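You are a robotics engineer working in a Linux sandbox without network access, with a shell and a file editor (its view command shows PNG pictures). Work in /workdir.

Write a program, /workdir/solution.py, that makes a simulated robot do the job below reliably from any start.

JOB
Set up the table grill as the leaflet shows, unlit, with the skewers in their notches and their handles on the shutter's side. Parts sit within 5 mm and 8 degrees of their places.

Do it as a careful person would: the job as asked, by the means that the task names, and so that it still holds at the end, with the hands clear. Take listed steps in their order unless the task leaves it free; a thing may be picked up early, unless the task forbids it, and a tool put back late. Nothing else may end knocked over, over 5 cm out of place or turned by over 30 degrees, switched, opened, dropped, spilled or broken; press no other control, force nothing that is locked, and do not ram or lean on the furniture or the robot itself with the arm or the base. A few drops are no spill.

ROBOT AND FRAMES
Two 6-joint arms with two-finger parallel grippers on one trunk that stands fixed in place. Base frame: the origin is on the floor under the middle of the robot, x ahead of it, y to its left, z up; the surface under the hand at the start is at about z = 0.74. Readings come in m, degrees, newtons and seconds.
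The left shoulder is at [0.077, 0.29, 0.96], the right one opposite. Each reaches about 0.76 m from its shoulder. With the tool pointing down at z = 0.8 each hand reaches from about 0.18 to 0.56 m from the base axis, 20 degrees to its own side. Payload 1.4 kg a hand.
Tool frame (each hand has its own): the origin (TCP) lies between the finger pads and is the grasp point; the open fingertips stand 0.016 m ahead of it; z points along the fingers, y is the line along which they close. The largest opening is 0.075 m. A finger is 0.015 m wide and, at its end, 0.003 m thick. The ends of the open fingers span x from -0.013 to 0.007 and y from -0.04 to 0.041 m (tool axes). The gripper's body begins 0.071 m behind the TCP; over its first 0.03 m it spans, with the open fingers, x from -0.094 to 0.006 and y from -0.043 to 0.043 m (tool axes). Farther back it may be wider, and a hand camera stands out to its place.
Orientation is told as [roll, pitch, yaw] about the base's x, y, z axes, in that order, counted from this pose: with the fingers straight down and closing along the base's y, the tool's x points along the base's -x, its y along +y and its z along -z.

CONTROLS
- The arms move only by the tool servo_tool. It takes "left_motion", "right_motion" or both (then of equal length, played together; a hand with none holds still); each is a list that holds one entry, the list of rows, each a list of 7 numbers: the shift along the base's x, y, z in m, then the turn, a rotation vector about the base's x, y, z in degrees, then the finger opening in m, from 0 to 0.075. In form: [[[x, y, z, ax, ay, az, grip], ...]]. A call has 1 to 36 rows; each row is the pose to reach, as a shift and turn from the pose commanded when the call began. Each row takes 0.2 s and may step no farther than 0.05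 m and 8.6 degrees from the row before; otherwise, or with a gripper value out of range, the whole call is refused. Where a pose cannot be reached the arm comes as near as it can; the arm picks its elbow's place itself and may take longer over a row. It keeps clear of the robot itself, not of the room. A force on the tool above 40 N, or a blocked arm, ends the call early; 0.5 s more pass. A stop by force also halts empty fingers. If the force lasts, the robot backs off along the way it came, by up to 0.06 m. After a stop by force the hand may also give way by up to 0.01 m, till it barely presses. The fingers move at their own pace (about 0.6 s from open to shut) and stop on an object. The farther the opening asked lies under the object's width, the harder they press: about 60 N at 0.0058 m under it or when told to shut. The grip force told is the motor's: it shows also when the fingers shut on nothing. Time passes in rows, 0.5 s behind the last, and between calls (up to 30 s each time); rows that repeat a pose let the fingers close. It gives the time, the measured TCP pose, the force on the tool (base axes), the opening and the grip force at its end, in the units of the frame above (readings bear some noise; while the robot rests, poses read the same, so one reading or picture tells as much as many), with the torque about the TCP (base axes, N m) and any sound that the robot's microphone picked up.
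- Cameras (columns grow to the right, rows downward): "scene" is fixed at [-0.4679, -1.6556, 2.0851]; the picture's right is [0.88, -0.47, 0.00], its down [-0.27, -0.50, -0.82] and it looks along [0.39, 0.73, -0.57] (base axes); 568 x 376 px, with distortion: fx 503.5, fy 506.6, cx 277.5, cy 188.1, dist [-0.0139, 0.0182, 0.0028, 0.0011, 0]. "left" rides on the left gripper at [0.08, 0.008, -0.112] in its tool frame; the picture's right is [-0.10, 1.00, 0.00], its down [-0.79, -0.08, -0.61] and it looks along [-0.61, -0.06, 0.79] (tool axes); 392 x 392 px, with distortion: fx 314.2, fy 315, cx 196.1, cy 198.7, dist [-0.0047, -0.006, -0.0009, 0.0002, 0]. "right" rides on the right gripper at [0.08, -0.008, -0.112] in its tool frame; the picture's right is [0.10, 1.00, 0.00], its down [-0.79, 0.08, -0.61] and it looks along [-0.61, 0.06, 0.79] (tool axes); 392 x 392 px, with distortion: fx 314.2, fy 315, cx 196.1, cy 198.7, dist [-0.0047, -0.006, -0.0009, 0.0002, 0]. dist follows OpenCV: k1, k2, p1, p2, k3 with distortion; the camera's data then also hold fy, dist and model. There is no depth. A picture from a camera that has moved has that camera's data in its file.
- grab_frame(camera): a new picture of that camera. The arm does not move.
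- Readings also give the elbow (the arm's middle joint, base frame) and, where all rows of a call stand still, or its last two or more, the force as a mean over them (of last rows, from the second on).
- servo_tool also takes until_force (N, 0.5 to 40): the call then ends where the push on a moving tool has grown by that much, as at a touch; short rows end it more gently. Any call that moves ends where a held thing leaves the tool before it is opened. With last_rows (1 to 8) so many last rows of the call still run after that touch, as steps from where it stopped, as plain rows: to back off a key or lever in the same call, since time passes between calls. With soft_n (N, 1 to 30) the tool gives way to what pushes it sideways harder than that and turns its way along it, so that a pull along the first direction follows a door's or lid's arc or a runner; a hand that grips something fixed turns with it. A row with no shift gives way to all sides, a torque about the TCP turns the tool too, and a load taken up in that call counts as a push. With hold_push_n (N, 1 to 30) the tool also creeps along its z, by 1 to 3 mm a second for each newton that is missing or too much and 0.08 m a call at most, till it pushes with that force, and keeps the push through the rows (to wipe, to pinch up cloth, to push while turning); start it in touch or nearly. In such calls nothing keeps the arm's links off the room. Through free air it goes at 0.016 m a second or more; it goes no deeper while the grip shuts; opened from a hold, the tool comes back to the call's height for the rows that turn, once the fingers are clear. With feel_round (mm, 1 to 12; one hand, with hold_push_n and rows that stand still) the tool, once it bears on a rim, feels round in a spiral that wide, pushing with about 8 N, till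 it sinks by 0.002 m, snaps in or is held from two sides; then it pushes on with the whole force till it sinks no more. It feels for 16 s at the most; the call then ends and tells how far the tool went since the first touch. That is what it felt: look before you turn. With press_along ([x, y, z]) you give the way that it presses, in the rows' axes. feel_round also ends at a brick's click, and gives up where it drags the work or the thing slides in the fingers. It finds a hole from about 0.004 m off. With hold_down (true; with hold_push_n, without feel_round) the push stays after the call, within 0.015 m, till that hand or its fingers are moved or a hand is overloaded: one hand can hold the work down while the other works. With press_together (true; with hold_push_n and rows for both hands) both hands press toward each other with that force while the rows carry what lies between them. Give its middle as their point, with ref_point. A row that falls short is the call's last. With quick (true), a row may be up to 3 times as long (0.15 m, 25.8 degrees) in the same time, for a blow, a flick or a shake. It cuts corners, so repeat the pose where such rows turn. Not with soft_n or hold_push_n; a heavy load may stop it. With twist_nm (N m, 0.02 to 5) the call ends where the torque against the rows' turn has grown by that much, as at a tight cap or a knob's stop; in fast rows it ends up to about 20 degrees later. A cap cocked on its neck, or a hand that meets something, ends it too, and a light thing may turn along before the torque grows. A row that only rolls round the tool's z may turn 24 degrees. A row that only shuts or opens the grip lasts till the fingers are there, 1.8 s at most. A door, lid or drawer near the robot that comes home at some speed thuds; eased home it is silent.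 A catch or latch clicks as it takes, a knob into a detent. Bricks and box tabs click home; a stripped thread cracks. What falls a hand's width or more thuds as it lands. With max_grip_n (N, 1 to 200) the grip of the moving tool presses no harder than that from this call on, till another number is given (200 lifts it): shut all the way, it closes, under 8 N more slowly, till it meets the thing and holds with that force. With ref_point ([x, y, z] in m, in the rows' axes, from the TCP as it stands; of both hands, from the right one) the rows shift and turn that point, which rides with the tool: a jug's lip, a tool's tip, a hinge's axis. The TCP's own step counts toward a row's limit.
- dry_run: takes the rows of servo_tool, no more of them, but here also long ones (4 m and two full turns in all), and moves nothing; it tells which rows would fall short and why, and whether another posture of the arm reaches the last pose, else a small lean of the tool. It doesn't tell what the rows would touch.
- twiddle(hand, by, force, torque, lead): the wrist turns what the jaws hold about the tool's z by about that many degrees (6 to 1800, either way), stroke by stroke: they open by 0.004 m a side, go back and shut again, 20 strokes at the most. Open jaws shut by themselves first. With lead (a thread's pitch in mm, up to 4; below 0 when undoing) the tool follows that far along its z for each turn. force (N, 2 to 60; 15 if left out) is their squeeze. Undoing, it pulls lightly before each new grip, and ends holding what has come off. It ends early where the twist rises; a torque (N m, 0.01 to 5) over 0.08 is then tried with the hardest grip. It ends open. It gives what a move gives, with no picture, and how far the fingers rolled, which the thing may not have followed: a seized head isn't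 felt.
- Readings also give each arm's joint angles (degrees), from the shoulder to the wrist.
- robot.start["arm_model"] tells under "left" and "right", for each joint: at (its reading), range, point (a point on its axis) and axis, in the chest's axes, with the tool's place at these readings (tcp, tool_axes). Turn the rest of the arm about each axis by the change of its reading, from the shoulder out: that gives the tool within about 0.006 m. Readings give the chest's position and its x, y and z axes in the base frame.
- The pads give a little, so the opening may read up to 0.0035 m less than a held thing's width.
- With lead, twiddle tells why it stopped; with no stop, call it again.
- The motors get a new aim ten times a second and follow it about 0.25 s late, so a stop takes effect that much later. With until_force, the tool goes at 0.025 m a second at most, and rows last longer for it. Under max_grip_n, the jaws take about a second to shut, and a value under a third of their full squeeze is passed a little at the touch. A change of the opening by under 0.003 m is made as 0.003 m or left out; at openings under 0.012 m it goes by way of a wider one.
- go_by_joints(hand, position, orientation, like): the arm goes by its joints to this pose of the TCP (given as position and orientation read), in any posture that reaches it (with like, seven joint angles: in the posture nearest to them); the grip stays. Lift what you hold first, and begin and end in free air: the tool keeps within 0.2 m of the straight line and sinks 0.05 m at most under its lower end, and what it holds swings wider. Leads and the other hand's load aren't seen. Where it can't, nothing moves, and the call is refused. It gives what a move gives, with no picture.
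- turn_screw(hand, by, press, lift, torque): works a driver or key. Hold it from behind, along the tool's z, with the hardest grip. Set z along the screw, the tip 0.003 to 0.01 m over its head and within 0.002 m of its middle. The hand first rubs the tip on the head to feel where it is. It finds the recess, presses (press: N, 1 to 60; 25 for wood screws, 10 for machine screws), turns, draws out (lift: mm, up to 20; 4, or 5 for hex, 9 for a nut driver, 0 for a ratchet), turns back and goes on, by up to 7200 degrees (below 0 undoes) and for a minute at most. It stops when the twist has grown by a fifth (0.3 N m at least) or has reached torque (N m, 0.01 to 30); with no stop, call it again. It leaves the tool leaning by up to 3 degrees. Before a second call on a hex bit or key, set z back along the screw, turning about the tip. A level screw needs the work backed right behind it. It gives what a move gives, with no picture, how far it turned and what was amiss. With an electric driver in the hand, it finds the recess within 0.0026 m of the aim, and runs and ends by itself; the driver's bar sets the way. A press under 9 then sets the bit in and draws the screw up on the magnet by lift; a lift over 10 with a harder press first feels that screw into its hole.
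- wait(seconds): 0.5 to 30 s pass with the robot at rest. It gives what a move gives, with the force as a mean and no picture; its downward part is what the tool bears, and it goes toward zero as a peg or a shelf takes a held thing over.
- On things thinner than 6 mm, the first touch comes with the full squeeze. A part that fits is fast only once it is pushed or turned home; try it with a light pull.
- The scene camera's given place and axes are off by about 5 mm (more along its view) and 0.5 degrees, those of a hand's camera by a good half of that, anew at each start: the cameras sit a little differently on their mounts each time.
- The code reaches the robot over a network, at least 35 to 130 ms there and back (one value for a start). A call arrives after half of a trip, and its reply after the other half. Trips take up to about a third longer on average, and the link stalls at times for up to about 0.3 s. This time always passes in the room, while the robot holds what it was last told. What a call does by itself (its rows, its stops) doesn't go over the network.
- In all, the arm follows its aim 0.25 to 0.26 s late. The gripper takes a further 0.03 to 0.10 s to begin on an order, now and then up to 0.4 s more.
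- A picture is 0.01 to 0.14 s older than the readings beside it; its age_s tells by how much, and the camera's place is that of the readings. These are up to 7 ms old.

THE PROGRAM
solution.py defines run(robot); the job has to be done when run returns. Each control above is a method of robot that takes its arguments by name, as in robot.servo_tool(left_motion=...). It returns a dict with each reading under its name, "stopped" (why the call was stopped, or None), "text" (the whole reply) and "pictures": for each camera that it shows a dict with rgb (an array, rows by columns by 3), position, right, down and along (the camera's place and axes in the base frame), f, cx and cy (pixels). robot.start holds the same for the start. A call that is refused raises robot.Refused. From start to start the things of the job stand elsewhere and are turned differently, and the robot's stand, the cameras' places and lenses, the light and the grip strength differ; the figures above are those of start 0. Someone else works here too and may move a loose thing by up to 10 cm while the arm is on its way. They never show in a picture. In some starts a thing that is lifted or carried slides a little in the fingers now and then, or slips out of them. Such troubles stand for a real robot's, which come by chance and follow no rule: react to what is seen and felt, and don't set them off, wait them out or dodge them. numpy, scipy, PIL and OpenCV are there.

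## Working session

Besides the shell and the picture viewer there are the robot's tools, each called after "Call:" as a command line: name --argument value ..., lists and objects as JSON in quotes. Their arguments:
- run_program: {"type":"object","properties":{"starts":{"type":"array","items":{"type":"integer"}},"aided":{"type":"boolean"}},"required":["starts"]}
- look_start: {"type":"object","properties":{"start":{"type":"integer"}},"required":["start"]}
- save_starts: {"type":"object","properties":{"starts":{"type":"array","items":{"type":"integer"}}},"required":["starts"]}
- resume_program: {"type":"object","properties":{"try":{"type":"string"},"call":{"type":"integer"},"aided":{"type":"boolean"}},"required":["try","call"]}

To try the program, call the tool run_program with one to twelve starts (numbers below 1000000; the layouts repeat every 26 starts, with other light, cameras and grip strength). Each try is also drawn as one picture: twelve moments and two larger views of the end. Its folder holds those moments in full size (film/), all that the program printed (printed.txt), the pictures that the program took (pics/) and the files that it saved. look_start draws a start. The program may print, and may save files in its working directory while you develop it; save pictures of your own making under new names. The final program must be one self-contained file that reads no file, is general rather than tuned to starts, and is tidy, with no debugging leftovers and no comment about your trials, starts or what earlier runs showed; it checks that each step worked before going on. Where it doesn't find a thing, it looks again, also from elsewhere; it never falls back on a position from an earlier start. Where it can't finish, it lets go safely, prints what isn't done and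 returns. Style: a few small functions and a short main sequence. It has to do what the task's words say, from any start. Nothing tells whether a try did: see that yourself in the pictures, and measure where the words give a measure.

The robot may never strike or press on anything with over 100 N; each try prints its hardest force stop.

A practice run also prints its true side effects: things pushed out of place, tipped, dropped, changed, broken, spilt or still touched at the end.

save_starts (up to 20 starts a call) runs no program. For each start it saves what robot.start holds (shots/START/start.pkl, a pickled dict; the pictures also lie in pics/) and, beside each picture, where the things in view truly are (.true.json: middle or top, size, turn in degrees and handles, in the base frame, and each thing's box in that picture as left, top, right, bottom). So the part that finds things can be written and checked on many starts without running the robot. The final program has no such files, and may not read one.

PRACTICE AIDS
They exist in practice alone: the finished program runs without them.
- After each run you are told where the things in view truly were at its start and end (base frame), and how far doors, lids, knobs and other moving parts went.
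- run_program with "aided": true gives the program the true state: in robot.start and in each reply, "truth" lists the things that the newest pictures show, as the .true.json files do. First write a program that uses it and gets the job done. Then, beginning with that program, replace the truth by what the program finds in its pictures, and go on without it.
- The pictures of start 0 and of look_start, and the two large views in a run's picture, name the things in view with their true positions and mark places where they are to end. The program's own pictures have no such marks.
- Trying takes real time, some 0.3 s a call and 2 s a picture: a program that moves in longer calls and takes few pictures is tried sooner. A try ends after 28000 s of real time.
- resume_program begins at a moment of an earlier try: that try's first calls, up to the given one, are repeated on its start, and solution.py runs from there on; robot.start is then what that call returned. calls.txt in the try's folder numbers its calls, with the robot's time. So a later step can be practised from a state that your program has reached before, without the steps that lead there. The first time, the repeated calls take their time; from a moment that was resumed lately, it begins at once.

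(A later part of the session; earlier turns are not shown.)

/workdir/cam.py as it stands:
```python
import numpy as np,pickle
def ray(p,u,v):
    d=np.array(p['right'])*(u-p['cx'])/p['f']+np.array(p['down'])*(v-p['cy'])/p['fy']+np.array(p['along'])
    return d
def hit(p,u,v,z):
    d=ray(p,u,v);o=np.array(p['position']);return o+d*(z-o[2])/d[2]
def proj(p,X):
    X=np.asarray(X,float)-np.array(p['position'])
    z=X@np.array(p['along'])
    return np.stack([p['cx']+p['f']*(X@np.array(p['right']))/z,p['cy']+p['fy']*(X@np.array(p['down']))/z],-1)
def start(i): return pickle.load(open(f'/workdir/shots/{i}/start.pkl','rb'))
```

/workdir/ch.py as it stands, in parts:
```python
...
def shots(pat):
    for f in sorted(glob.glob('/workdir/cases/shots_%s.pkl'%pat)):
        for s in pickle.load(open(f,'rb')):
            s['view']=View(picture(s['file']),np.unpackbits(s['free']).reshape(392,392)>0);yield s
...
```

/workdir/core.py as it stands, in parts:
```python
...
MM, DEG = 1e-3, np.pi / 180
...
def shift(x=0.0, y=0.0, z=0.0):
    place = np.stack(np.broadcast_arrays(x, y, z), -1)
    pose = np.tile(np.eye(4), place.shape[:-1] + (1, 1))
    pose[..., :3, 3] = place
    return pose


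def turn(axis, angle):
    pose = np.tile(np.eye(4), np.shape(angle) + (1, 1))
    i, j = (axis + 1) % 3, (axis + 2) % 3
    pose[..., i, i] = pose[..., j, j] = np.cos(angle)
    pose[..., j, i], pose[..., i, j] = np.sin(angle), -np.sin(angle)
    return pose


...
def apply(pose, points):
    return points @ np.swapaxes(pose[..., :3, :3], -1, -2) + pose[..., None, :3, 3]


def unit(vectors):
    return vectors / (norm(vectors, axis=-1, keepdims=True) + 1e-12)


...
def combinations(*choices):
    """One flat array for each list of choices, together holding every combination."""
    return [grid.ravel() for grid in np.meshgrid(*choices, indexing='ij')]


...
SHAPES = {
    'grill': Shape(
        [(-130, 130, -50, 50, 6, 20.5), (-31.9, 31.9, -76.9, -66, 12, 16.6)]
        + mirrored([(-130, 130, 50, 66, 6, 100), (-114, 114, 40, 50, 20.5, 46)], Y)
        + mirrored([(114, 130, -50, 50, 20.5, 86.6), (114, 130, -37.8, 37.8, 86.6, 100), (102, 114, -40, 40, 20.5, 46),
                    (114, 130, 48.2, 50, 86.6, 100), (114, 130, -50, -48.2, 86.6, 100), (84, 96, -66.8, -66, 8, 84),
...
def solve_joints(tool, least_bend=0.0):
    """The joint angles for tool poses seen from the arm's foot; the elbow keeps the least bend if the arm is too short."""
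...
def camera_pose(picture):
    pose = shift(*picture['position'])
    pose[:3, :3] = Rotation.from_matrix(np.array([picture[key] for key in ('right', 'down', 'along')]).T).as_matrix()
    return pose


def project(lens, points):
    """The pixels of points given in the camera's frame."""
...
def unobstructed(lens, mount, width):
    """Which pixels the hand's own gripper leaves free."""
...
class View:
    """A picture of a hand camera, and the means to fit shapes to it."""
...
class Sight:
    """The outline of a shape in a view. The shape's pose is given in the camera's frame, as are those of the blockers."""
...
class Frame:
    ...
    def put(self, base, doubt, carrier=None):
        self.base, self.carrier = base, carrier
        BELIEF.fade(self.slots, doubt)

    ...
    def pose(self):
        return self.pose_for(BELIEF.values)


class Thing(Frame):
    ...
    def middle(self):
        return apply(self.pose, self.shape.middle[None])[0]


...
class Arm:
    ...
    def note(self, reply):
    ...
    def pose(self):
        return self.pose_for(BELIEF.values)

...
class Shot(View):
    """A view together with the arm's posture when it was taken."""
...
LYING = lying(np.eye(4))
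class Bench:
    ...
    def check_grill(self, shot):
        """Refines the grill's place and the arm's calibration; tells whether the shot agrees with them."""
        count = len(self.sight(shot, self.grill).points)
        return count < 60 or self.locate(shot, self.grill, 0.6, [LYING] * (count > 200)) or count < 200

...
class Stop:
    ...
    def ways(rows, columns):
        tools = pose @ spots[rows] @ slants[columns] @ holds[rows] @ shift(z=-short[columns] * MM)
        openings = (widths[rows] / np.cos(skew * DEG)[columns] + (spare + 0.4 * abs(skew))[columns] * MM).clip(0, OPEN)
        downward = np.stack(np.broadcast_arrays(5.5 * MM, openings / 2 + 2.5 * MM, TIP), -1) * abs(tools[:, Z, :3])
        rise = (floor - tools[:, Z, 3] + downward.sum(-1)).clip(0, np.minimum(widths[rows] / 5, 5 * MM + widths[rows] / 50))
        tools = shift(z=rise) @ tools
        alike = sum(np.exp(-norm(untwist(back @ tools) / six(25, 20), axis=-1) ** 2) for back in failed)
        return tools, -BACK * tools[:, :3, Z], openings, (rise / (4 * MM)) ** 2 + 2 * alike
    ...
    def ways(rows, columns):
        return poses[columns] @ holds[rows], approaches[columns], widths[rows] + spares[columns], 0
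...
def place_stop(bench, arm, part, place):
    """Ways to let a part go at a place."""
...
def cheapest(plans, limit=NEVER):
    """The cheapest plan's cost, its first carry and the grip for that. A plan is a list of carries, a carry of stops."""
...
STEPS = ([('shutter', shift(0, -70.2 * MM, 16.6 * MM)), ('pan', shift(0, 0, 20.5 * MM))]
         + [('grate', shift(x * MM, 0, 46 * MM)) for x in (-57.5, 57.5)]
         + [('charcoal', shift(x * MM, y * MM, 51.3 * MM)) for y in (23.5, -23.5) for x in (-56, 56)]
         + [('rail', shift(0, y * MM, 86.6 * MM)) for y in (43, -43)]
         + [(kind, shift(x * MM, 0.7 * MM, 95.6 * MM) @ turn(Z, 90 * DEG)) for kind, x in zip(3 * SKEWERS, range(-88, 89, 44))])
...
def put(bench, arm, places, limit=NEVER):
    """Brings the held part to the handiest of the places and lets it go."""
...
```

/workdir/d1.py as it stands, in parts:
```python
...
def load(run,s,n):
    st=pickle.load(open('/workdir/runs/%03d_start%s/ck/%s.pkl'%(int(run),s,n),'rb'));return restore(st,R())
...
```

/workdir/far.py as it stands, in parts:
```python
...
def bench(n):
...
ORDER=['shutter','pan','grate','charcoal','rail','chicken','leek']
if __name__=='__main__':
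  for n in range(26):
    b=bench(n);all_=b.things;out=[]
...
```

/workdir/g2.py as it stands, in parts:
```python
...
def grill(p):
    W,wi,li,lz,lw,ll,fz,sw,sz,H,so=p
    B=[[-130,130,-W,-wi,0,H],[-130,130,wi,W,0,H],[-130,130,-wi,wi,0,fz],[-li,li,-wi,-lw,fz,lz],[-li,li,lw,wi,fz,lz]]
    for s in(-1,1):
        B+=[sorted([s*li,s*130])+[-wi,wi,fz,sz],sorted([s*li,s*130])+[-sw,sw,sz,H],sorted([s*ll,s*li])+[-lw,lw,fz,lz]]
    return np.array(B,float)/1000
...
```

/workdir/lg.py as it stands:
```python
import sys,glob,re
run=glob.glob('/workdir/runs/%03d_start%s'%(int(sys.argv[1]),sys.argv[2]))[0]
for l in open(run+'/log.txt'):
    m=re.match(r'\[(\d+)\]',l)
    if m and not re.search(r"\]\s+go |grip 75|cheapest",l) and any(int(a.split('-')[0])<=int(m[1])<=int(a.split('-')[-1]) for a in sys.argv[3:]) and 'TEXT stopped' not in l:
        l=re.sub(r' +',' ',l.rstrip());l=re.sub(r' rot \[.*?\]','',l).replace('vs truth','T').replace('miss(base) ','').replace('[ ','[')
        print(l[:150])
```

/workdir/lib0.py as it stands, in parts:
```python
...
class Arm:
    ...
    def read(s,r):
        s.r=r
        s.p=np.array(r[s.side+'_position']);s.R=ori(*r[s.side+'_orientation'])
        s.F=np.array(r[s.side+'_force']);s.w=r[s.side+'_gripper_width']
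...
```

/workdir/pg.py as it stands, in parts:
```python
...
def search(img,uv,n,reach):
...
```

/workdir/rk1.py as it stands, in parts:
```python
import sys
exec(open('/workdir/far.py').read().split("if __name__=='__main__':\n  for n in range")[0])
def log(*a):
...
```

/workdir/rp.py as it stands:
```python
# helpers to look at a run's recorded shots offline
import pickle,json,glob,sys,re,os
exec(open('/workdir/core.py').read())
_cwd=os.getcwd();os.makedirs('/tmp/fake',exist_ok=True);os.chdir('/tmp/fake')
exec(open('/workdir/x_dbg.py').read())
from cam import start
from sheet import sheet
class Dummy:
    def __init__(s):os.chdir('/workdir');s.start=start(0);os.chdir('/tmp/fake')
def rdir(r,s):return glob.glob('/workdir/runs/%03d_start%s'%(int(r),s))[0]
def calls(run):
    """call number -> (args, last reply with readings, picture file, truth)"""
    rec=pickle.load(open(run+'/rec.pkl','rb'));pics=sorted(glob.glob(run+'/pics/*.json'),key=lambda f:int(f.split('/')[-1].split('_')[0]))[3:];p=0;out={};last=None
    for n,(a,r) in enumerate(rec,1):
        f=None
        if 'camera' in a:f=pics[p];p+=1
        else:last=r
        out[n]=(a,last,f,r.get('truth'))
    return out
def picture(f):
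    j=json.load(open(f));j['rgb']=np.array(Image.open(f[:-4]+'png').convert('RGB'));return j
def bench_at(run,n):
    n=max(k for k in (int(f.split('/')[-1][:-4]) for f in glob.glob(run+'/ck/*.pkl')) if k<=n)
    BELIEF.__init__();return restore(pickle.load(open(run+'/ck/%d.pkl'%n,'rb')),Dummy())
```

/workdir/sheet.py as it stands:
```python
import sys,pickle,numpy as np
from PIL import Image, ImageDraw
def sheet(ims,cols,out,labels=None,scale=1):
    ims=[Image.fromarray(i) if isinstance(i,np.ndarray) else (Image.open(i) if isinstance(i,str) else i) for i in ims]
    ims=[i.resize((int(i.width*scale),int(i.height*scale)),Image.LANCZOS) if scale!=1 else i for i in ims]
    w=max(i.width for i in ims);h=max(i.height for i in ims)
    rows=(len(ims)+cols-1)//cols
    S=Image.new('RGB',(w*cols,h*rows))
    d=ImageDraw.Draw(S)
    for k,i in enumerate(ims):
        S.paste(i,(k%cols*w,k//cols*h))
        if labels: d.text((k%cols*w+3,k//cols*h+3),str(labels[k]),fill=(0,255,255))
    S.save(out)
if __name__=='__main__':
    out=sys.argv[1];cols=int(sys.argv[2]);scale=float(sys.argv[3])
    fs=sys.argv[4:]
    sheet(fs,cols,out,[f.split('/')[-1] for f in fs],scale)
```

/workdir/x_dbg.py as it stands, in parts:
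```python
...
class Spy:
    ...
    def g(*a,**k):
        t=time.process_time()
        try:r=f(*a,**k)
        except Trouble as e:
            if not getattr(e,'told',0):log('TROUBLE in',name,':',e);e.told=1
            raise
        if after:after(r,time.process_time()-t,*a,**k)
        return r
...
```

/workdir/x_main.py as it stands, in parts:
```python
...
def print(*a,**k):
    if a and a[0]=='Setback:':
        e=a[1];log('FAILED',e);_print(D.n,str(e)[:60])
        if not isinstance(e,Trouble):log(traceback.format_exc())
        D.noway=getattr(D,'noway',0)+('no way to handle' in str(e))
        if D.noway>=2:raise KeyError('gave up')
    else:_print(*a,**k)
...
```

```bash
cd /workdir; python lg.py 025 101 72-153 | grep -v "loc . grill" | cut -c1-150; grep "go r" runs/025_start127/log.txt | sed -n 8,11p | cut -c1-150
```

```text
[74] loc r pan 0.90*/0.93 527 moved (-1.2 9.4 -6.7|0.4 0.6 0.2) T [4.4 -8.7 -0.6] tilt 0
[75] grip 21.4 -> 21.8
[77] loc r pan 0.91*/0.91 448 moved (1.0 1.0 -3.5|0.4 -0.1 0.1) T [3.9 -8.8 -0.9] tilt 0
[77] loc r platter 0.59*/0.60 90 moved (0.0 0.0 0.0|-0.0 -0.0 0.0) T
[77] loc r grate 0.84*/0.84 271 moved (0.7 -3.2 -0.6|0.2 -0.3 0.0) T [1.3 -6.4 0.2] tilt 0
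[77] loc r rail 0.80*/0.70 58 moved (-0.3 0.8 -0.5|0.0 -0.1 -0.1) T [-0.7 -4.2 0.8] tilt 0
[77] loc r rail 0.75*/0.75 115 moved (0.0 -0.3 0.1|-0.0 0.0 0.0) T [-0.2 -4.3 0.7] tilt 0
[77] loc r leek 0.74*/0.80 116 moved (-0.4 -0.2 -0.6|0.1 0.0 0.0) T [0.4 -0.7 -0.4] tilt 0
[77] loc r holder 0.71*/0.73 160 moved (-0.5 0.7 -0.5|-0.0 -0.0 0.0) T
[78] move [-0.4 1.3 3.5] F [-2.6 -0.5 0.2]
[79] loc r pan 0.87*/0.88 425 moved (0.0 0.6 -1.0|0.1 0.1 0.1) T [3. -7.3 -0.8] tilt 0
[80] move [2. -0.4 -0. ] F [-5.3 -0.2 0.5]
[81] move [0.5 0.8 1.2] F [4.9 -0.3 1.4]
[82] grip 0.0 -> 5.6
[83] move [-6.4 -2.6 -14.8] F [5.1 0.4 -2.5]
[85] loc r pan 0.79*/0.78/0.79 410 moved (0.0 0.3 -2.4|0.4 1.1 0.3) T [0.9 0.4 -1.6] tilt 5
[85] release (-0.0 0.8 3.7|4.0 0.0 0.0) opening 17
[87] move [-0.1 -0.5 -2.2] F [5.9 4.5 -1.2]
[88] loc r pan 0.75*/0.75/0.76 411 moved (0.0 0.1 -0.1|0.0 0.0 0.1) T [1.6 -3.4 -1.1] tilt 4
[89] move [-0.5 -0.2 -3. ] F [5.4 2.8 -1.5]
[90] move [0.8 -0.1 3.5] F [-3. -1.5 -2.2]
[91] move [0.6 0.8 2.3] F [0.9 1.4 -0.3]
[92] loc r pan 0.76*/0.75/0.76 409 moved (-0.0 0.0 0.0|0.0 -0.0 0.0) T [1.1 -4. -1.7] tilt 4
[92] bottom pan [-2.7 0.9 4.3] top 4.6
[93] move [1.8 0.9 0. ] F [2. 1.6 -0.3]
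[95] loc r pan 0.77*/0.77/0.77 409 moved (0.0 0.0 -0.0|0.0 -0.0 0.0) T [-2.5 -3.9 1.5] tilt 3
[95] release (0.0 0.0 1.0|-0.0 -0.0 -0.0) opening 17
[97] move [-2.4 -1.8 -3.3] F [4.4 4.2 0.1]
[98] loc r pan 0.72*/0.72/0.73 410 moved (0.0 -0.0 -0.0|-0.0 -0.0 0.0) T [-1.1 -1.9 1.8] tilt 1
[99] move [-0.8 -2.4 -1.5] F [-0.4 -0.8 -3.6]
[100] move [0.1 -0.8 0.3] F [8.7 5. -1.1]
[101] move [0.4 0. 0.9] F [5. 3.8 1.8]
[102] loc r pan 0.77*/0.77/0.77 409 moved (0.0 -0.0 0.1|-0.0 0.0 0.0) T [-0.8 -4.2 0.4] tilt 1
[102] bottom pan [-0.7 1.1 1.7] top 2.4
[102] before release TRUE [60. 4.6 80.5] yaw -89 tilt 1
[103] grip 16.9 -> 16.5
[104] move [4.4 3.1 8.2] F [-6.4 -5.1 -1.6]
[105] PLACED pan (-0.4 -0.7 -0.1|0.0 -0.1 -0.1) False
[105] CHECKPOINT 14 cpu 46 wall 255
[108] loc l pan 0.81 617 moved (4.5 -0.3 -0.1|-0.2 -0.4 0.6) T [-0.4 -0.6 -0.7] tilt 0
[109] grip 21.4 -> 21.1
[111] loc l pan 0.89 592 moved (0.8 0.1 0.8|-0.0 0.5 -0.0) T [-0.3 0. -0.3] tilt 0
[112] move [1.6 -0.1 5.9] F [-4.3 2.9 -0.4]
[113] loc l pan 0.72 540 moved (-0.9 0.7 0.4|-0.0 0.0 0.0) T [-0.3 -0.2 -0.2] tilt 0
[114] move [-0.4 2.3 0.2] F [-4.1 2.8 -0.6]
[115] move [-0.6 -1.1 0.4] F [-4.6 3.3 -0.3]
[116] grip 0.0 -> 5.4
[117] move [-2.5 1.3 -8. ] F [2.9 -2.8 -2.1]
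[118] loc l pan 0.69*/0.68/0.67 476 moved (-0.3 0.4 1.7|-0.2 0.2 -0.4) T [-1. -0.1 2.2] tilt 2
[118] release (-0.0 0.0 1.0|0.0 0.0 180.0) opening 17
[120] move [-1.3 0.3 4.8] F [-1.4 -1. 0.8]
[121] loc l pan 0.67*/0.68/0.72 475 moved (-0.2 0.1 -0.0|0.0 0.1 -0.0) T [-5.3 3.8 3.7] tilt 1
[122] move [-1.1 0.1 -0.5] F [-0.8 0.3 0.5]
[123] move [-0.1 1.3 1.1] F [-1. -0.4 -0.2]
[124] move [3.9 1.2 2.4] F [-2.7 -1.6 5.6]
[125] loc l pan 0.71*/0.73/0.72 472 moved (-0.1 -0.3 -0.2|-0.0 0.0 0.1) T [-3.9 5. 3.1] tilt 0
[125] bottom pan [-1.2 4.5 1.9] top 3.1
[126] move [2.2 -1.7 -4. ] F [-0.2 0.3 -2.9]
[127] loc l pan 0.75*/0.78/0.78 474 moved (-0.0 0.0 0.2|0.0 0.1 0.0) T [-3.5 3.8 5.1] tilt 0
[127] release (0.0 0.0 1.0|-0.0 0.0 180.0) opening 17
[129] move [-3.1 -1.4 1.1] F [-0.6 -0.1 -0.2]
[130] loc l pan 0.60/0.71*/0.72 474 moved (-0.8 0.1 0.1|-0.0 0.5 -0.0) T [-4.4 4. 4.1] tilt 1
[131] move [0.5 -0.9 0.3] F [-1.9 -1. 0.6]
[132] move [0.8 0.1 0. ] F [-0.3 -0.1 0.4]
[133] move [2.5 2. 2.6] F [-1.6 -2. 5.2]
[134] loc l pan 0.75*/0.77/0.77 476 moved (0.0 0.1 0.2|-0.0 0.3 0.0) T [-6.9 3.4 3.9] tilt 0
[134] bottom pan [-2.2 2.9 2.6] top 3.6
[135] move [3.1 1.4 -2.4] F [1.5 0.1 -2.6]
[136] loc l pan 0.69*/0.72/0.72 477 moved (-0.2 0.0 0.0|0.0 0.1 0.0) T [-4.8 3. 5.4] tilt 0
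[136] release (-0.0 0.0 1.0|-0.0 0.0 180.0) opening 17
[138] move [-3.9 1.4 0.8] F [0.3 0. 0.2]
[139] loc l pan 0.69*/0.71/0.71 474 moved (-0.1 0.0 0.0|0.0 0.1 -0.0) T [-6. 3. 4.7] tilt 1
[140] move [-1.2 -1.4 0. ] F [-2.3 -0.2 0.9]
[141] move [1.6 1.2 1.8] F [0.2 -0.5 0.5]
[142] move [2.3 0.6 3.1] F [-3.4 -1.8 4.7]
[143] loc l pan 0.73*/0.72/0.72 474 moved (0.0 0.0 0.1|0.0 0.1 0.0) T [-5.7 3.3 4.1] tilt 0
[143] bottom pan [-1. 2.7 2.9] top 3.9
[144] move [1.4 -1.6 -4.6] F [0. 0. -2.2]
[145] loc l pan 0.67*/0.71/0.71 475 moved (-0.1 0.0 0.0|0.0 0.1 -0.0) T [-3.5 3.2 5.1] tilt 0
[145] release (-0.0 -0.0 1.0|-0.0 -0.0 180.0) opening 17
[147] move [-1.6 1.3 3.6] F [0.5 0. 0.6]
[148] loc l pan 0.75*/0.70/0.70 475 moved (-0.0 0.0 0.0|-0.0 0.0 -0.0) T [-6.2 3.3 4.3] tilt 1
[149] move [-1.1 0.5 1.5] F [-0.7 -0.3 0. ]
[150] move [1.4 -1.6 -0.4] F [-2.1 -0.4 0.6]
[151] move [3. 1.1 2.8] F [-3.2 -1.6 5.7]
[152] loc l pan 0.68*/0.72/0.72 474 moved (0.1 0.0 0.2|-0.0 0.1 0.0) T [-7.5 3. 4.2] tilt 0
[152] bottom pan [-1.9 3.5 3. ] top 4.5
[153] move [0.3 -1.8 -3.7] F [-0.3 -0.6 -3. ]
[153] FAILED the pan does not go into its place
[70]   go r [ -0.1  62.   52.7  33.3 -33.6 -66.4] miss [-0.2  0.1 -1.5  1.2 -0.1  0.2] 0.1s
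[82]   go r [43.6 52.2 44.7 49.1 21.9 17.6] miss [ 0.2  0.7 -1.8  1.3 -0.1 -0.4] 0.2s
[84]   go r [35.1 41.3 60.7 42.6 -0.5 43.3] miss [-0.   0.7 -1.7  1.6  0.9 -0. ] 0.2s
[87]   go r [35.5 56.1 44.3 37.  18.7 26.4] miss [-0.2 -1.3  2.5 -1.3 -0.9  0.4] 0.2s
```

```bash
cd /workdir; cat > /tmp/q.py <<'EOF'
import pickle,numpy as np,glob
np.set_printoptions(precision=3,suppress=True,linewidth=200)
rec=pickle.load(open('runs/025_start127/rec.pkl','rb'))
for n in range(74,83):
    a,r=rec[n-1]
    if 'right_position' in r:
        print(n,np.array(r['right_position']),np.array(r['right_joint angles']),np.array(r['right_force']),r['right_gripper_width'],(r['stopped'] or '')[:20])
        if 'right_motion' in a:print('    rows',len(a['right_motion'][0]),np.array(a['right_motion'][0][-1]))
EOF
python /tmp/q.py; python - <<'EOF'
import pickle,glob,numpy as np
# all force stops in recent runs with the elbow reading
for r in sorted(glob.glob('/workdir/runs/02[0-5]*')):
    try:rec=pickle.load(open(r+'/rec.pkl','rb'))
    except Exception:continue
    for n,(a,q) in enumerate(rec,1):
        if q.get('stopped') and 'force' in q['stopped']:
            s='left' if 'left_motion' in a else 'right';print(r[-12:],n,s,q[s+'_joint angles'],q[s+'_force'])
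EOF
```

```text
74 [ 0.691 -0.211  0.786] [  2.9  72.9   0.   41.   32.4  57.3 -63.2] [-6.2 -0.6 -0.7] 0.0259 
    rows 4 [ 0.006  0.01  -0.015 -0.126  0.326 -0.406  0.025]
75 [ 0.694 -0.207  0.785] [  3.4  74.6   0.   38.   33.5  58.  -62.4] [-8.1 -0.2  0.6] 0.0259 
    rows 3 [ 0.002  0.004 -0.004 -0.056  0.342 -0.318  0.025]
76 [ 0.695 -0.205  0.787] [  3.5  74.2   0.   38.4  32.7  57.6 -61.7] [ 5.5 -1.1  5.1] 0.0056 
    rows 1 [0. 0. 0. 0. 0. 0. 0.]
77 [ 0.671 -0.21   0.788] [  3.4  74.1   0.   35.3  43.3  58.7 -62.3] [ 8.2 -0.1 -3. ] 0.0056 stopped in row 5 (ri
    rows 5 [-0.002 -0.003  0.037 -0.673  0.366  0.26   0.   ]
78 [ 0.673 -0.21   0.792] [  3.4  73.7   0.   35.6  42.7  58.7 -62.3] [ 7.   0.3 -2.4] 0.0056 
79 [ 0.648 -0.214  0.868] [  3.2  64.4   0.   35.5  54.8  58.9 -62.3] [ 7.8 -0.1 -1.4] 0.0056 stopped in row 8 (ri
    rows 9 [-0.018 -0.002  0.1   -0.005 -0.034 -0.     0.   ]
80 [ 0.653 -0.214  0.875] [  3.2  64.1   0.   35.1  54.2  58.9 -62.3] [-0.7  0.8 -0.6] 0.0056 
81 [ 0.641 -0.215  0.907] [  3.2  60.9   0.   33.8  59.3  59.  -62.3] [ 6.6 -0.3 -1.4] 0.0056 
    rows 5 [-0.01  -0.001  0.037 -0.002 -0.013 -0.     0.   ]
82 [0.51  0.062 0.938] [ 43.8  52.8   0.   42.9  50.4 111.8  17.2] [3.1 1.9 0.4] 0.0056 
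    rows 15 [ -0.131   0.275   0.029   2.516   1.451 -52.686   0.   ]
025_start127 77 right [3.4, 74.1, 0.0, 35.3, 43.3, 58.7, -62.3] [8.2, -0.1, -3.0]
025_start127 79 right [3.2, 64.4, 0.0, 35.5, 54.8, 58.9, -62.3] [7.8, -0.1, -1.4]
/025_start94 314 left [31.1, 47.2, 0.0, 71.5, 31.8, 76.8, -39.8] [5.9, 5.0, 2.2]
```

```bash
cd /workdir; cat far.py | head -30; cat > pc.py <<'EOF'
import sys
exec(open('/workdir/far.py').read().split("if __name__=='__main__':\n  for n in range")[0])
def log(*a):pass
for n in map(int,sys.argv[1:]):
    b=bench(n);P={t.kind:t for t in b.things};g=b.grill.pose;b.things=[t for t in b.things if t.kind=='leaflet']
    for dx,dy,yaw in((0,0,0),(-40,0,0),(-26,0,15),(-26,0,-15),(-40,0,20),(-40,0,-20),(-35,-20,-20),(-35,20,20),(-35,-20,0),(-35,20,0)):
        b.grill.put(shift(dx*MM,dy*MM)@g@turn(Z,yaw*DEG),LYING);t=time.time()
        print(n,dx,dy,yaw,[round(float(min(cheapest([[(place_stop(b,a,P[k],b.grill.pose@pl),) ] for a in b.arms],12)[0],99)),1) for k,pl in STEPS[:11]+STEPS[12:13]+STEPS[14:]],'%.0fs'%(time.time()-t),flush=True)
EOF
export OMP_NUM_THREADS=1; (timeout 560 python pc.py 8 > /tmp/o1 2>&1 &  timeout 560 python pc.py 23 > /tmp/o2 2>&1; wait); cat /tmp/o1 /tmp/o2
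```

```text
# the cheapest pick of every part, with all loose parts but the fixed ones taken away
import sys
exec(open('/workdir/t16.py').read().split("if __name__")[0])
def bench(n):
    global R
    os.chdir('/workdir');R=Fake(n);BELIEF.__init__();T,leaf=layout(n);b=Bench(Spy(R));os.chdir('/tmp/fake')
    for k,p in T:
        t=Thing(k,p,LYING)
        if k=='grill':b.grill=t
        else:b.things.append(t)
    b.site=b.grill.pose;b.things.append(Thing('leaflet',b.grill.pose@shift(*leaf)@turn(X,-30*DEG),LYING))
    return b
ORDER=['shutter','pan','grate','charcoal','rail','chicken','leek']
if __name__=='__main__':
  for n in range(26):
    b=bench(n);all_=b.things;out=[]
    for part in all_:
        if part.kind not in ORDER:continue
        b.things=[t for t in all_ if t is part or t.kind not in ORDER or (ORDER.index(t.kind)>ORDER.index(part.kind) and part.kind!='chicken')]
        try:c=cheapest([[(pick_stop(b,a,part,part.pose),)] for a in b.arms])[0]
        except Trouble:c=np.inf
        if c>6:
            m=part.middle;a=min(b.arms,key=lambda a:norm(m-a.foot.base[:3,3]));d=(m-a.foot.base[:3,3])[:2]
            out.append('%s %.1f r%.3f a%d'%(part.kind,c,norm(d),(np.arctan2(part.pose[Y,X],part.pose[X,X])-np.arctan2(d[1],d[0]))/DEG%180))
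    print(n,'%.2f'%b.grill.pose[0,3],' | '.join(out),flush=True)
8 0 0 0 [1.1, 3.4, 0.0, 0.0, 0.0, 0.0, 99.0, 11.4, 9.7, 0.7, 0.4, 0.7, 0.2] 48s
8 -40 0 0 [1.1, 0.0, 0.0, 0.0, 0.0, 0.0, 6.8, 4.3, 3.0, 0.6, 0.0, 0.2, 0.0] 40s
8 -26 0 15 [1.1, 0.7, 0.0, 0.0, 0.0, 0.0, 0.4, 99.0, 1.0, 0.7, 0.2, 0.3, 0.0] 26s
8 -26 0 -15 [1.1, 3.4, 0.0, 0.0, 0.0, 0.0, 8.4, 0.4, 0.7, 0.7, 0.3, 0.4, 0.0] 20s
8 -40 0 20 [1.1, 0.0, 0.0, 0.0, 0.0, 0.0, 0.0, 11.3, 0.7, 0.7, 0.0, 0.0, 0.0] 28s
8 -40 0 -20 [1.1, 2.9, 0.0, 0.0, 0.0, 0.0, 2.1, 0.0, 0.7, 0.7, 0.3, 0.4, 0.0] 13s
8 -35 -20 -20 [1.1, 0.7, 0.0, 0.0, 0.0, 0.0, 2.1, 0.0, 0.7, 0.7, 0.9, 0.2, 0.0] 15s
8 -35 20 20 [1.1, 0.7, 0.0, 0.0, 0.0, 0.0, 0.0, 11.3, 0.7, 0.7, 0.0, 0.3, 0.3] 31s
8 -35 -20 0 [1.1, 0.0, 0.0, 0.0, 0.0, 0.0, 8.8, 4.3, 3.0, 0.6, 0.2, 0.0, 0.0] 49s
8 -35 20 0 [1.1, 0.7, 0.0, 0.0, 0.0, 0.0, 6.8, 5.6, 4.3, 0.7, 0.0, 0.3, 0.0] 52s
23 0 0 0 [1.1, 1.1, 0.0, 0.0, 0.0, 0.0, 10.9, 99.0, 9.7, 0.7, 0.0, 0.4, 0.9] 45s
23 -40 0 0 [1.1, 0.0, 0.0, 0.0, 0.0, 0.0, 3.1, 7.5, 3.0, 0.3, 0.0, 0.0, 0.2] 35s
23 -26 0 15 [1.1, 0.7, 0.0, 0.0, 0.0, 0.0, 0.4, 4.1, 0.7, 0.7, 0.0, 0.2, 0.9] 18s
23 -26 0 -15 [1.1, 0.0, 0.0, 0.0, 0.0, 0.0, 10.9, 1.5, 1.7, 0.7, 0.0, 0.0, 0.2] 34s
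23 -40 0 20 [1.1, 0.7, 0.0, 0.0, 0.0, 0.0, 0.0, 0.5, 0.7, 0.7, 0.0, 0.2, 0.7] 4s
23 -40 0 -20 [1.1, 0.0, 0.0, 0.0, 0.0, 0.0, 6.8, 0.0, 0.7, 0.7, 0.0, 0.0, 0.0] 24s
23 -35 -20 -20 [1.1, 0.0, 0.0, 0.0, 0.0, 0.0, 99.0, 0.0, 0.7, 0.7, 0.0, 0.0, 0.2] 31s
23 -35 20 20 [1.1, 0.0, 0.0, 0.0, 0.0, 0.0, 0.0, 1.5, 0.7, 0.7, 0.0, 0.2, 1.0] 12s
23 -35 -20 0 [1.1, 0.7, 0.0, 0.0, 0.0, 0.0, 4.3, 8.8, 3.0, 0.6, 0.0, 0.2, 0.2] 49s
23 -35 20 0 [1.1, 0.0, 0.0, 0.0, 0.0, 0.0, 3.1, 7.1, 3.0, 0.3, 0.0, 0.0, 0.4] 44s
```

```bash
cd /workdir; ls cases | head -5; ls cases | wc -l; cat cs.py | head -50; echo ----; cat c2.py | head -50; echo ---; cat ch7.py | head -30
```

```text
16_0.pkl
16_12.pkl
16_14.pkl
16_2.pkl
16_3.pkl
22
import sys,pickle,glob,json,time
import numpy as np
from PIL import Image
exec(open('/workdir/core.py').read())
np.set_printoptions(precision=1,suppress=True,linewidth=200)
def cases(pat='*'):return [c for f in sorted(glob.glob('/workdir/cases/%s.pkl'%pat)) for c in pickle.load(open(f,'rb'))]
def view(c):
    j=json.load(open(c['file']));j['rgb']=np.array(Image.open(c['file'][:-4]+'png').convert('RGB'))
    return View(j,np.unpackbits(c['free']).reshape(392,392)>0)
def blk(c):return [(SHAPES[k],p) for k,p in c['blockers']]
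def mid(c,p):return apply(p,SHAPES[c['kind']].middle[None])[0]
def err(c,p):return (mid(c,p)-c['true'])@c['after'][:3,:3]*1000   # in the part's own axes
----
exec(open('/workdir/rp.py').read())
def log(*a):pass
V=lambda s:np.array([float(x) for x in s.split()])
E=[];ims=[]
for run in sorted(glob.glob('/workdir/runs/023_*')):
    C=calls(run);L=open(run+'/log.txt').read().split('\n')
    for i,l in enumerate(L):
        m=re.match(r'\[(\d+)\] +opened TRUE \[(.*?)\]',l)
        if not m:continue
        n,true=int(m[1]),V(m[2]);a,last,f,truth=C[n]
        k=min(k for k in (int(f.split('/')[-1][:-4]) for f in glob.glob(run+'/ck/*.pkl')) if k>n)
        b=bench_at(run,k);arm=next(x for x in b.arms if x.side==a['camera'])
        k0=max(k for k in (int(f.split('/')[-1][:-4]) for f in glob.glob(run+'/ck/*.pkl')) if k<n)
        arm.note(last);pic=picture(f);arm.joints=solve_joints(inv(arm.foot.base)@camera_pose(pic)@inv(arm.camera.base))
        shot=Shot(arm,pic,unobstructed(pic,inv(arm.pose)@arm.camera.pose,arm.width))
        tcp=inv(b.grill.pose)@arm.pose
        place=min((p for k,p in STEPS if k=='charcoal'),key=lambda p:norm((p-tcp)[:3,3]))
        near=[t for t in b.things if t.kind=='charcoal' and t.carrier is b.grill and norm((inv(b.grill.pose)@t.pose-place)[:2,3])<.02]
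        if not near:continue
        part=near[0];part.put(place,RESTING['charcoal'],b.grill)
        g=b.check_grill(shot);ng=len(b.sight(shot,b.grill).points);npts=len(b.sight(shot,part).points)
        share=shot.locate(part,[b.grill]+b.things,0.5)
        est=(apply(inv(b.grill.pose),part.middle[None])[0]-apply(place,part.shape.middle[None])[0])*1000
        sd=np.sqrt(np.diag(BELIEF.spread)[part.slots][:2])*1000
        print(run[-2:],n,g,ng,npts,'%.2f'%share,'true',true[:2],'est',est[:2],'err',(est-true)[:2],'sd',sd);E.append((est-true)[:2]);ims.append(shot.im)
print(np.mean(E,0),np.std(E,0))
W=Image.new('RGB',(392*4,392*2))
for i,im in enumerate(ims[::3][:8]):W.paste(im.resize((392,392)),(392*(i%4),392*(i//4)))
W.save('/workdir/view/a.png')
---
import glob,re,sys
import numpy as np
np.set_printoptions(precision=1,suppress=True,linewidth=200)
V=lambda s:np.array([float(x) for x in s.split()])
for r in sorted(sum((glob.glob('runs/%03d_*'%int(a)) for a in sys.argv[1:]),[])):
    d={}
    for l in open(r+'/log.txt'):
        if m:=re.search(r'release \((.*?)\|(.*?)\) opening (\d+)',l):d=dict(lean=V(m[2])[[0,2]],z=V(m[1])[2],op=int(m[3]),w=w)
        if m:=re.search(r'grip 0.0 -> (\S+)',l):w=float(m[1])
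        if m:=re.search(r'(?:bottom charcoal|nudged) \[(.*?)\]',l):d['bel']=V(m[1]);d['n']=d.get('n',-1)+1
        if m:=re.search(r'go (.) \[(.*?)\]',l):
            if 'bel' not in d:d['go']=m[1]+'%4d%4d'%tuple(V(m[2])[4:])
        if m:=re.search(r'before release TRUE \[(.*?)\]',l):d['pre']=V(m[1])
        if m:=re.search(r'opened TRUE \[(.*?)\]',l):d['opened']=V(m[1])
        if m:=re.search(r'inspected charcoal.*err \[(.*?)\].*TRUE \[(.*?)\]',l):
            if 'bel' in d:print(r[5:8]+r[14:],d['go'],'lean%4d z%4.1f sp%3d n%d'%(d['lean'][0],d['z'],d['op']-d['w'],d['n']),'bel',d['bel'],'pre',d['pre'],'open',d.get('opened',np.zeros(3))[:2],'end',V(m[2])[:2],'e',V(m[1])[:2])
            d={}
```

```bash
cd /workdir; cat > ins.py <<'EOF'
import glob,re,numpy as np,sys
rows=[]
for r in sorted(glob.glob('/workdir/runs/02[0-9]*')):
    try:L=open(r+'/log.txt').read().split('\n')
    except Exception:continue
    for i,l in enumerate(L):
        m=re.search(r'inspected charcoal.*err \[(.*?)\].*TRUE \[(.*?)\] yaw (\S+) tilt (\S+)',l)
        if m and 'PLACED' in L[i+1]:
            e=np.array(m[1].split(),float);t=np.array(m[2].split(),float)
            rows.append((r[-12:],int(l[1:l.index(']')]),*e,*t,float(m[3]),float(m[4]),L[i+1].endswith('True')))
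A=np.array([r[2:] for r in rows],float);print(len(A))
e=np.linalg.norm(A[:,:2],axis=1);t=np.linalg.norm(A[:,3:6],axis=1);good=(t<=5)&(abs(A[:,6])<=8);ok=A[:,-1]>0
print('err>3',np.mean(e>3),'rms',np.sqrt(np.mean(A[:,:2]**2,0)))
print('good&ok',np.sum(good&ok),'good&rejected',np.sum(good&~ok),'bad&ok',np.sum(~good&ok),'bad&rejected',np.sum(~good&~ok))
for r,x,g,o in zip(rows,e,good,ok):
    if x>3 or (not g and o):print(*r)
EOF
python ins.py
```

```text
101
err>3 0.09900990099009901 rms [1.65980435 1.38088076]
good&ok 71 good&rejected 14 bad&ok 3 bad&rejected 13
/022_start60 312 -4.8 1.8 -0.2 8.1 -1.8 0.2 1.0 0.0 True
/022_start67 256 -3.2 2.6 -1.0 4.0 -4.6 1.2 -1.0 103.0 True
024_start115 225 -2.5 2.1 -0.1 -0.5 -2.0 0.2 -1.0 0.0 True
025_start112 181 -0.2 4.6 -0.1 1.0 1.1 0.2 -7.0 0.0 False
025_start112 363 -0.8 5.8 -1.4 0.0 -0.9 1.2 1.0 75.0 False
025_start120 430 0.6 4.2 -1.3 -0.7 -3.5 1.2 2.0 103.0 True
025_start120 525 0.5 4.8 -0.6 7.3 0.6 0.2 -3.0 0.0 False
025_start120 725 6.7 -5.1 4.6 5.1 0.5 0.2 2.0 0.0 False
025_start127 348 -3.0 -0.4 -0.1 1.0 3.1 0.2 -6.0 0.0 True
/025_start94 624 6.0 1.0 -0.2 -6.3 -1.1 0.2 0.0 0.0 True
```

```bash
cd /workdir; cat > mkins.py <<'EOF'
# data set of charcoal inspections: pictures, camera poses seen from the grill, truth
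exec(open('/workdir/rp.py').read())
def log(*a):pass
def overlay(*a):return 0
V=lambda s:np.array([float(x) for x in s.split()])
out=[]
for run in sorted(sum((glob.glob('/workdir/runs/%03d_*'%int(a)) for a in sys.argv[2:]),[])):
    try:C=calls(run);L=open(run+'/log.txt').read().split('\n')
    except Exception as e:print(run,e);continue
    cks=sorted(int(f.split('/')[-1][:-4]) for f in glob.glob(run+'/ck/*.pkl'));ns=[]
    for i,l in enumerate(L):
        if m:=re.match(r'\[(\d+)\] +inspect charcoal',l):ns.append(int(m[1]))
        m=re.search(r'inspected charcoal.*err \[(.*?)\].*TRUE \[(.*?)\] yaw (\S+) tilt (\S+)',l)
        if 'inspected charcoal' in l and not(m and 'PLACED' in L[i+1] and ns and ns[-1] in cks):ns=[]
        if not(m and ns):continue
        b=bench_at(run,ns[-1]);shots=[];true=V(m[2])
        for n in ns[::-1]:
            a,last,f,truth=C[n];arm=next(x for x in b.arms if x.side==a['camera'])
            arm.note(last);pic=picture(f);arm.joints=solve_joints(inv(arm.foot.base)@camera_pose(pic)@inv(arm.camera.base))
            shot=Shot(arm,pic,unobstructed(pic,inv(arm.pose)@arm.camera.pose,arm.width));b.check_grill(shot)
            shots.insert(0,dict(file=f,free=np.packbits(shot.free),eye=inv(b.grill.pose)@shot.eye,n=n))
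        t=[t for t in truth if t['name']=='clay table grill'];G=None
        for n in range(ns[-1],0,-1):
            t=[t for t in C[n][3] or [] if t['name']=='clay table grill']
            if t:G=shift(*t[0]['centre'])@turn(Z,t[0]['yaw']*DEG)@shift(0,5.45*MM,-.05);break
        things=[(t.kind,inv(b.grill.pose)@t.pose) for t in b.things if t.carrier is b.grill]
        want=(V(m[1])+true)*MM
        k,place=min(((k,pl) for k,(kind,p) in enumerate(things) if kind=='charcoal' for _,pl in STEPS[4:8]),key=lambda c:norm(apply(things[c[0]][1],SHAPES['charcoal'].middle[None])[0]-apply(c[1],SHAPES['charcoal'].middle[None])[0]-want))
        old=things.pop(k)[1]
        out.append(dict(run=run[-12:].strip('/'),n=ns[-1],shots=shots,things=things,place=place,old=old,true=true*MM,yaw=float(m[3]),tilt=float(m[4])));ns=[]
    print(run,len(out),flush=True)
pickle.dump(out,open('/workdir/cases/ins_%s.pk'%sys.argv[1],'wb'))
EOF
export OMP_NUM_THREADS=1; (timeout 560 python mkins.py a 20 21 22 23 > /tmp/o1 2>&1 &  timeout 560 python mkins.py b 24 25 > /tmp/o2 2>&1; wait); tail -n 4 /tmp/o1; tail -n 4 /tmp/o2; ls runs | cut -c1-3 | uniq -c | tail -n 12
```

```text
/workdir/runs/023_start83 28
/workdir/runs/023_start87 32
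/workdir/runs/023_start89 35
/workdir/runs/023_start91 40
/workdir/runs/025_start120 29
/workdir/runs/025_start127 32
/workdir/runs/025_start86 35
/workdir/runs/025_start94 42
      1 014
      8 015
      8 016
     12 017
      2 018
     12 019
      3 020
      2 021
     12 022
      6 023
      6 024
      6 025
```

```bash
cd /workdir; export OMP_NUM_THREADS=1; (timeout 400 python mkins.py c 19 > /tmp/o1 2>&1 &); cat > ci.py <<'EOF'
import sys,pickle,glob,json,time
import numpy as np
from PIL import Image,ImageDraw
exec(open('/workdir/core.py').read())
from sheet import sheet
np.set_printoptions(precision=1,suppress=True,linewidth=200)
CH=SHAPES['charcoal']
CASES=[c for f in sorted(glob.glob('/workdir/cases/ins_*.pk')) for c in pickle.load(open(f,'rb'))]
def view(s):
    j=json.load(open(s['file']));j['rgb']=np.array(Image.open(s['file'][:-4]+'png').convert('RGB'))
    return View(j,np.unpackbits(s['free']).reshape(392,392)>0)
def true_pose(c):return shift(*c['true'])@c['place']@turn(Z,c['yaw']*DEG)
def mid(p):return apply(p,CH.middle[None])[0]
def crop(c,s,poses=(),size=300,gain=2.2):
    v=view(s);back=inv(s['eye']);m=project(v.picture,apply(back,mid(c['place'])[None]))[0];r=0.062*v.picture['f']/norm(s['eye'][:3,3]-mid(c['place']))
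    im=Image.fromarray(np.uint8((v.picture['rgb']*gain).clip(0,255))).transform((size,size),Image.EXTENT,(m[0]-r+.5,m[1]-r+.5,m[0]+r+.5,m[1]+r+.5),Image.BICUBIC);d=ImageDraw.Draw(im)
    for p,col in zip(poses,('lime','red','cyan')):
        sg=Sight(v,CH,back@p,[])
        for u,w in (project(v.picture,apply(sg.pose,sg.points))[::2]-m+r)*size/2/r:d.point((u,w),fill=col);d.point((u+1,w),fill=col)
    return im
if __name__=='__main__':
    ims=[];lb=[]
    for c in CASES:
        if norm((mid(c['old'])-mid(true_pose(c)))[:2])>2.8*MM:
            for s in c['shots'][:2]:ims.append(crop(c,s,[true_pose(c)]));lb.append('%s %d'%(c['run'][-3:],s['n']))
    sheet(ims[:20],5,'/workdir/view/a.png',lb)
EOF
python ci.py
```

```text
(no output)
```

View /workdir/view/a.png

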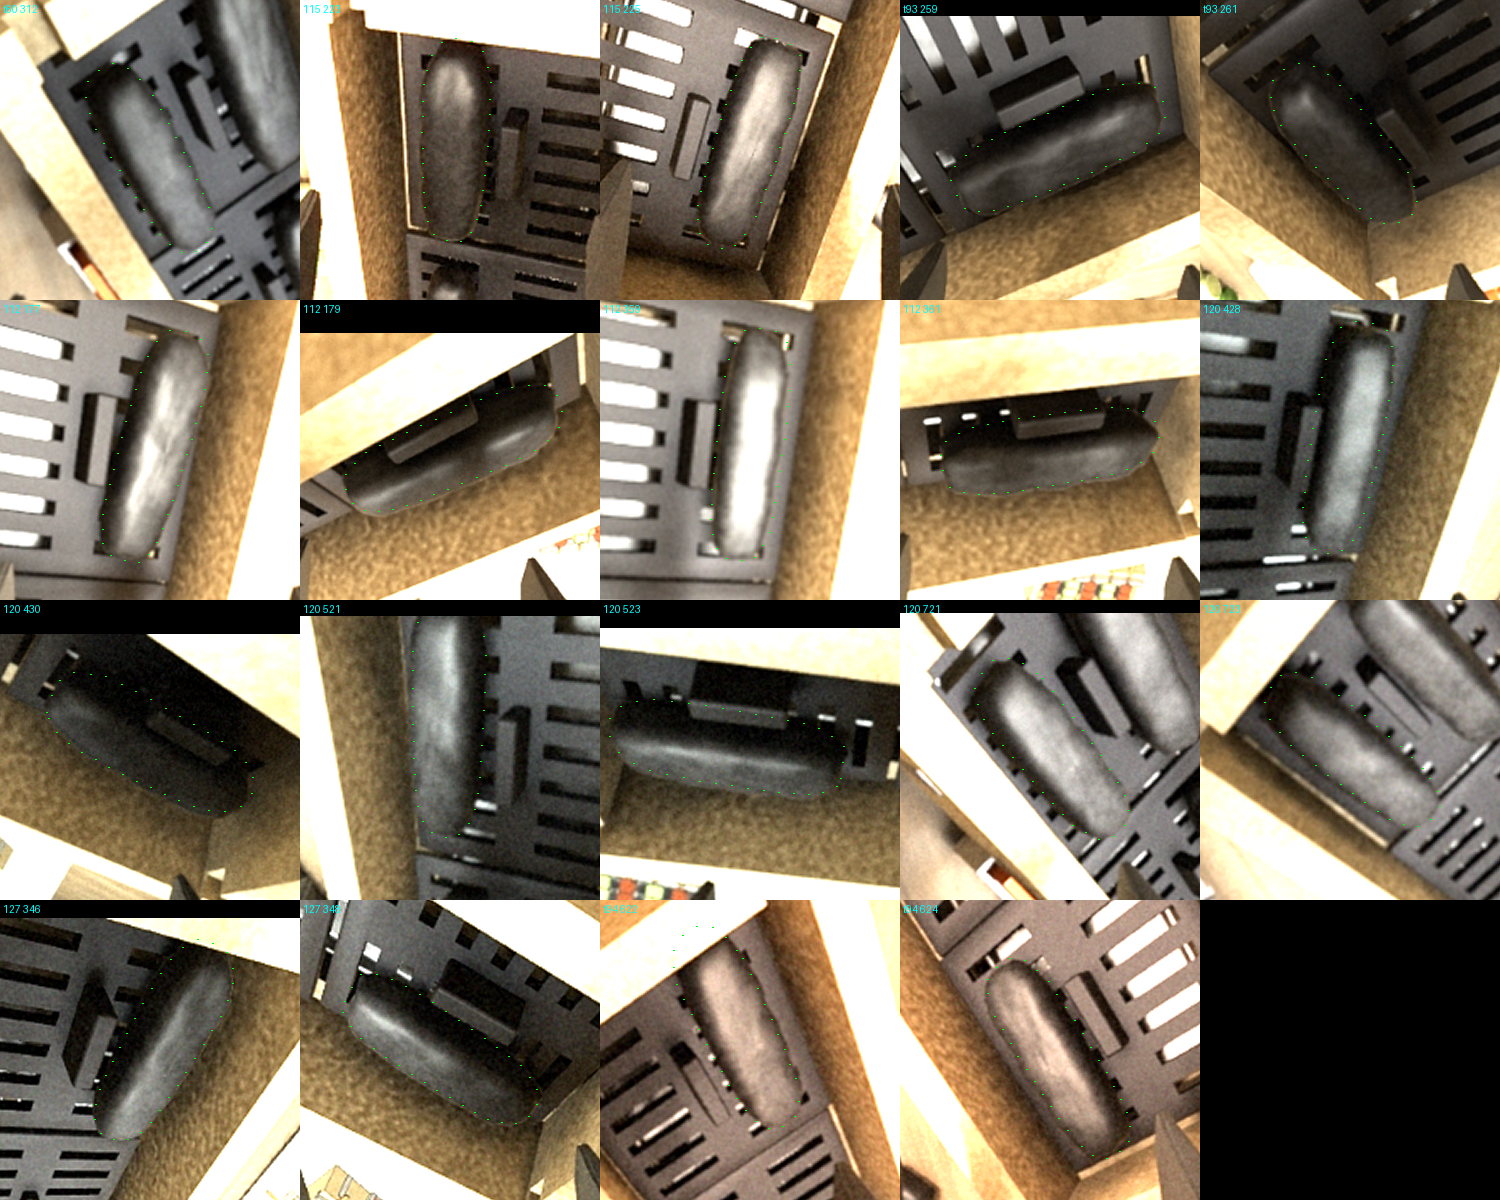

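```bash
cd /workdir; tail -n 3 /tmp/o1; cat > ci2.py <<'EOF'
exec(open('/workdir/ci.py').read().split("if __name__")[0])
DS=np.arange(-9,4.6,1.5)
gx,gy,ga=combinations(np.arange(-12,12.1,1.5),np.arange(-10,10.1,1.25),np.arange(-12,12.1,3))
MOVES=shift(gx*MM,gy*MM)@turn(Z,ga*DEG)
def feats(c,s,base):
    v=view(s);back=inv(s['eye']);bl=[(SHAPES[k],back@p) for k,p in c['things']]+[(SHAPES['grill'],back)]
    sg=Sight(v,CH,back@base,bl);n=len(sg.points)
    if n<8:return np.zeros((len(MOVES),4*len(DS)-2),np.float32)
    logs=np.log(cv2.GaussianBlur(v.picture['rgb'].astype(np.float32),(0,0),0.8)+4);L=logs.mean(-1);W=logs[...,0]-logs[...,2]
    outs=unit(sg.swells);ways=unit(np.cross(outs,sg.points-inv(sg.pose)[:3,3]))
    P=sg.points[:,None,None]+DS[:,None,None]*MM*outs[:,None,None]+np.array([-1,0,1])[:,None]*MM*ways[:,None,None]
    px=project(v.picture,apply(sg.pose@MOVES,P.reshape(-1,3))).astype(np.float32)
    l=cv2.remap(L,px,None,cv2.INTER_LINEAR,borderMode=cv2.BORDER_REPLICATE).reshape(len(MOVES),n,len(DS),3)
    w=cv2.remap(W,px,None,cv2.INTER_LINEAR,borderMode=cv2.BORDER_REPLICATE).reshape(len(MOVES),n,len(DS),3).mean(-1)
    w0=np.median(w[len(MOVES)//2,:,0]);dl=np.tanh(np.diff(l.mean(-1),axis=-1)/0.2);t=np.tanh(abs(l[...,2]-l[...,0])/0.3)
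    F=np.concatenate([dl,abs(dl),t,np.tanh(abs(w-w0)/0.3)],-1)
    return np.float32(np.einsum('mnf,n->mf',F,sg.votes/sg.votes.mean())/60)
if __name__=='__main__':
    out=[]
    for c in CASES:
        if norm(c['true'][:2])>11*MM or abs(c['yaw'])>11 or c['true'][2]>3*MM:continue
        out.append((c['run'],c['n'],[feats(c,s,c['place']) for s in c['shots']],np.r_[c['true'][:2]*1000,c['yaw']],(mid(c['old'])-mid(c['place']))[:2]*1000))
    pickle.dump(out,open('/tmp/feats.pk','wb'));print(len(out),len(CASES))
EOF
export OMP_NUM_THREADS=1; time python ci2.py
```

```text
/workdir/runs/019_start47 27
/workdir/runs/019_start50 30
/workdir/runs/019_start51 30
110 112
real	1m39.582s
user	1m19.663s
sys	0m26.540s
```

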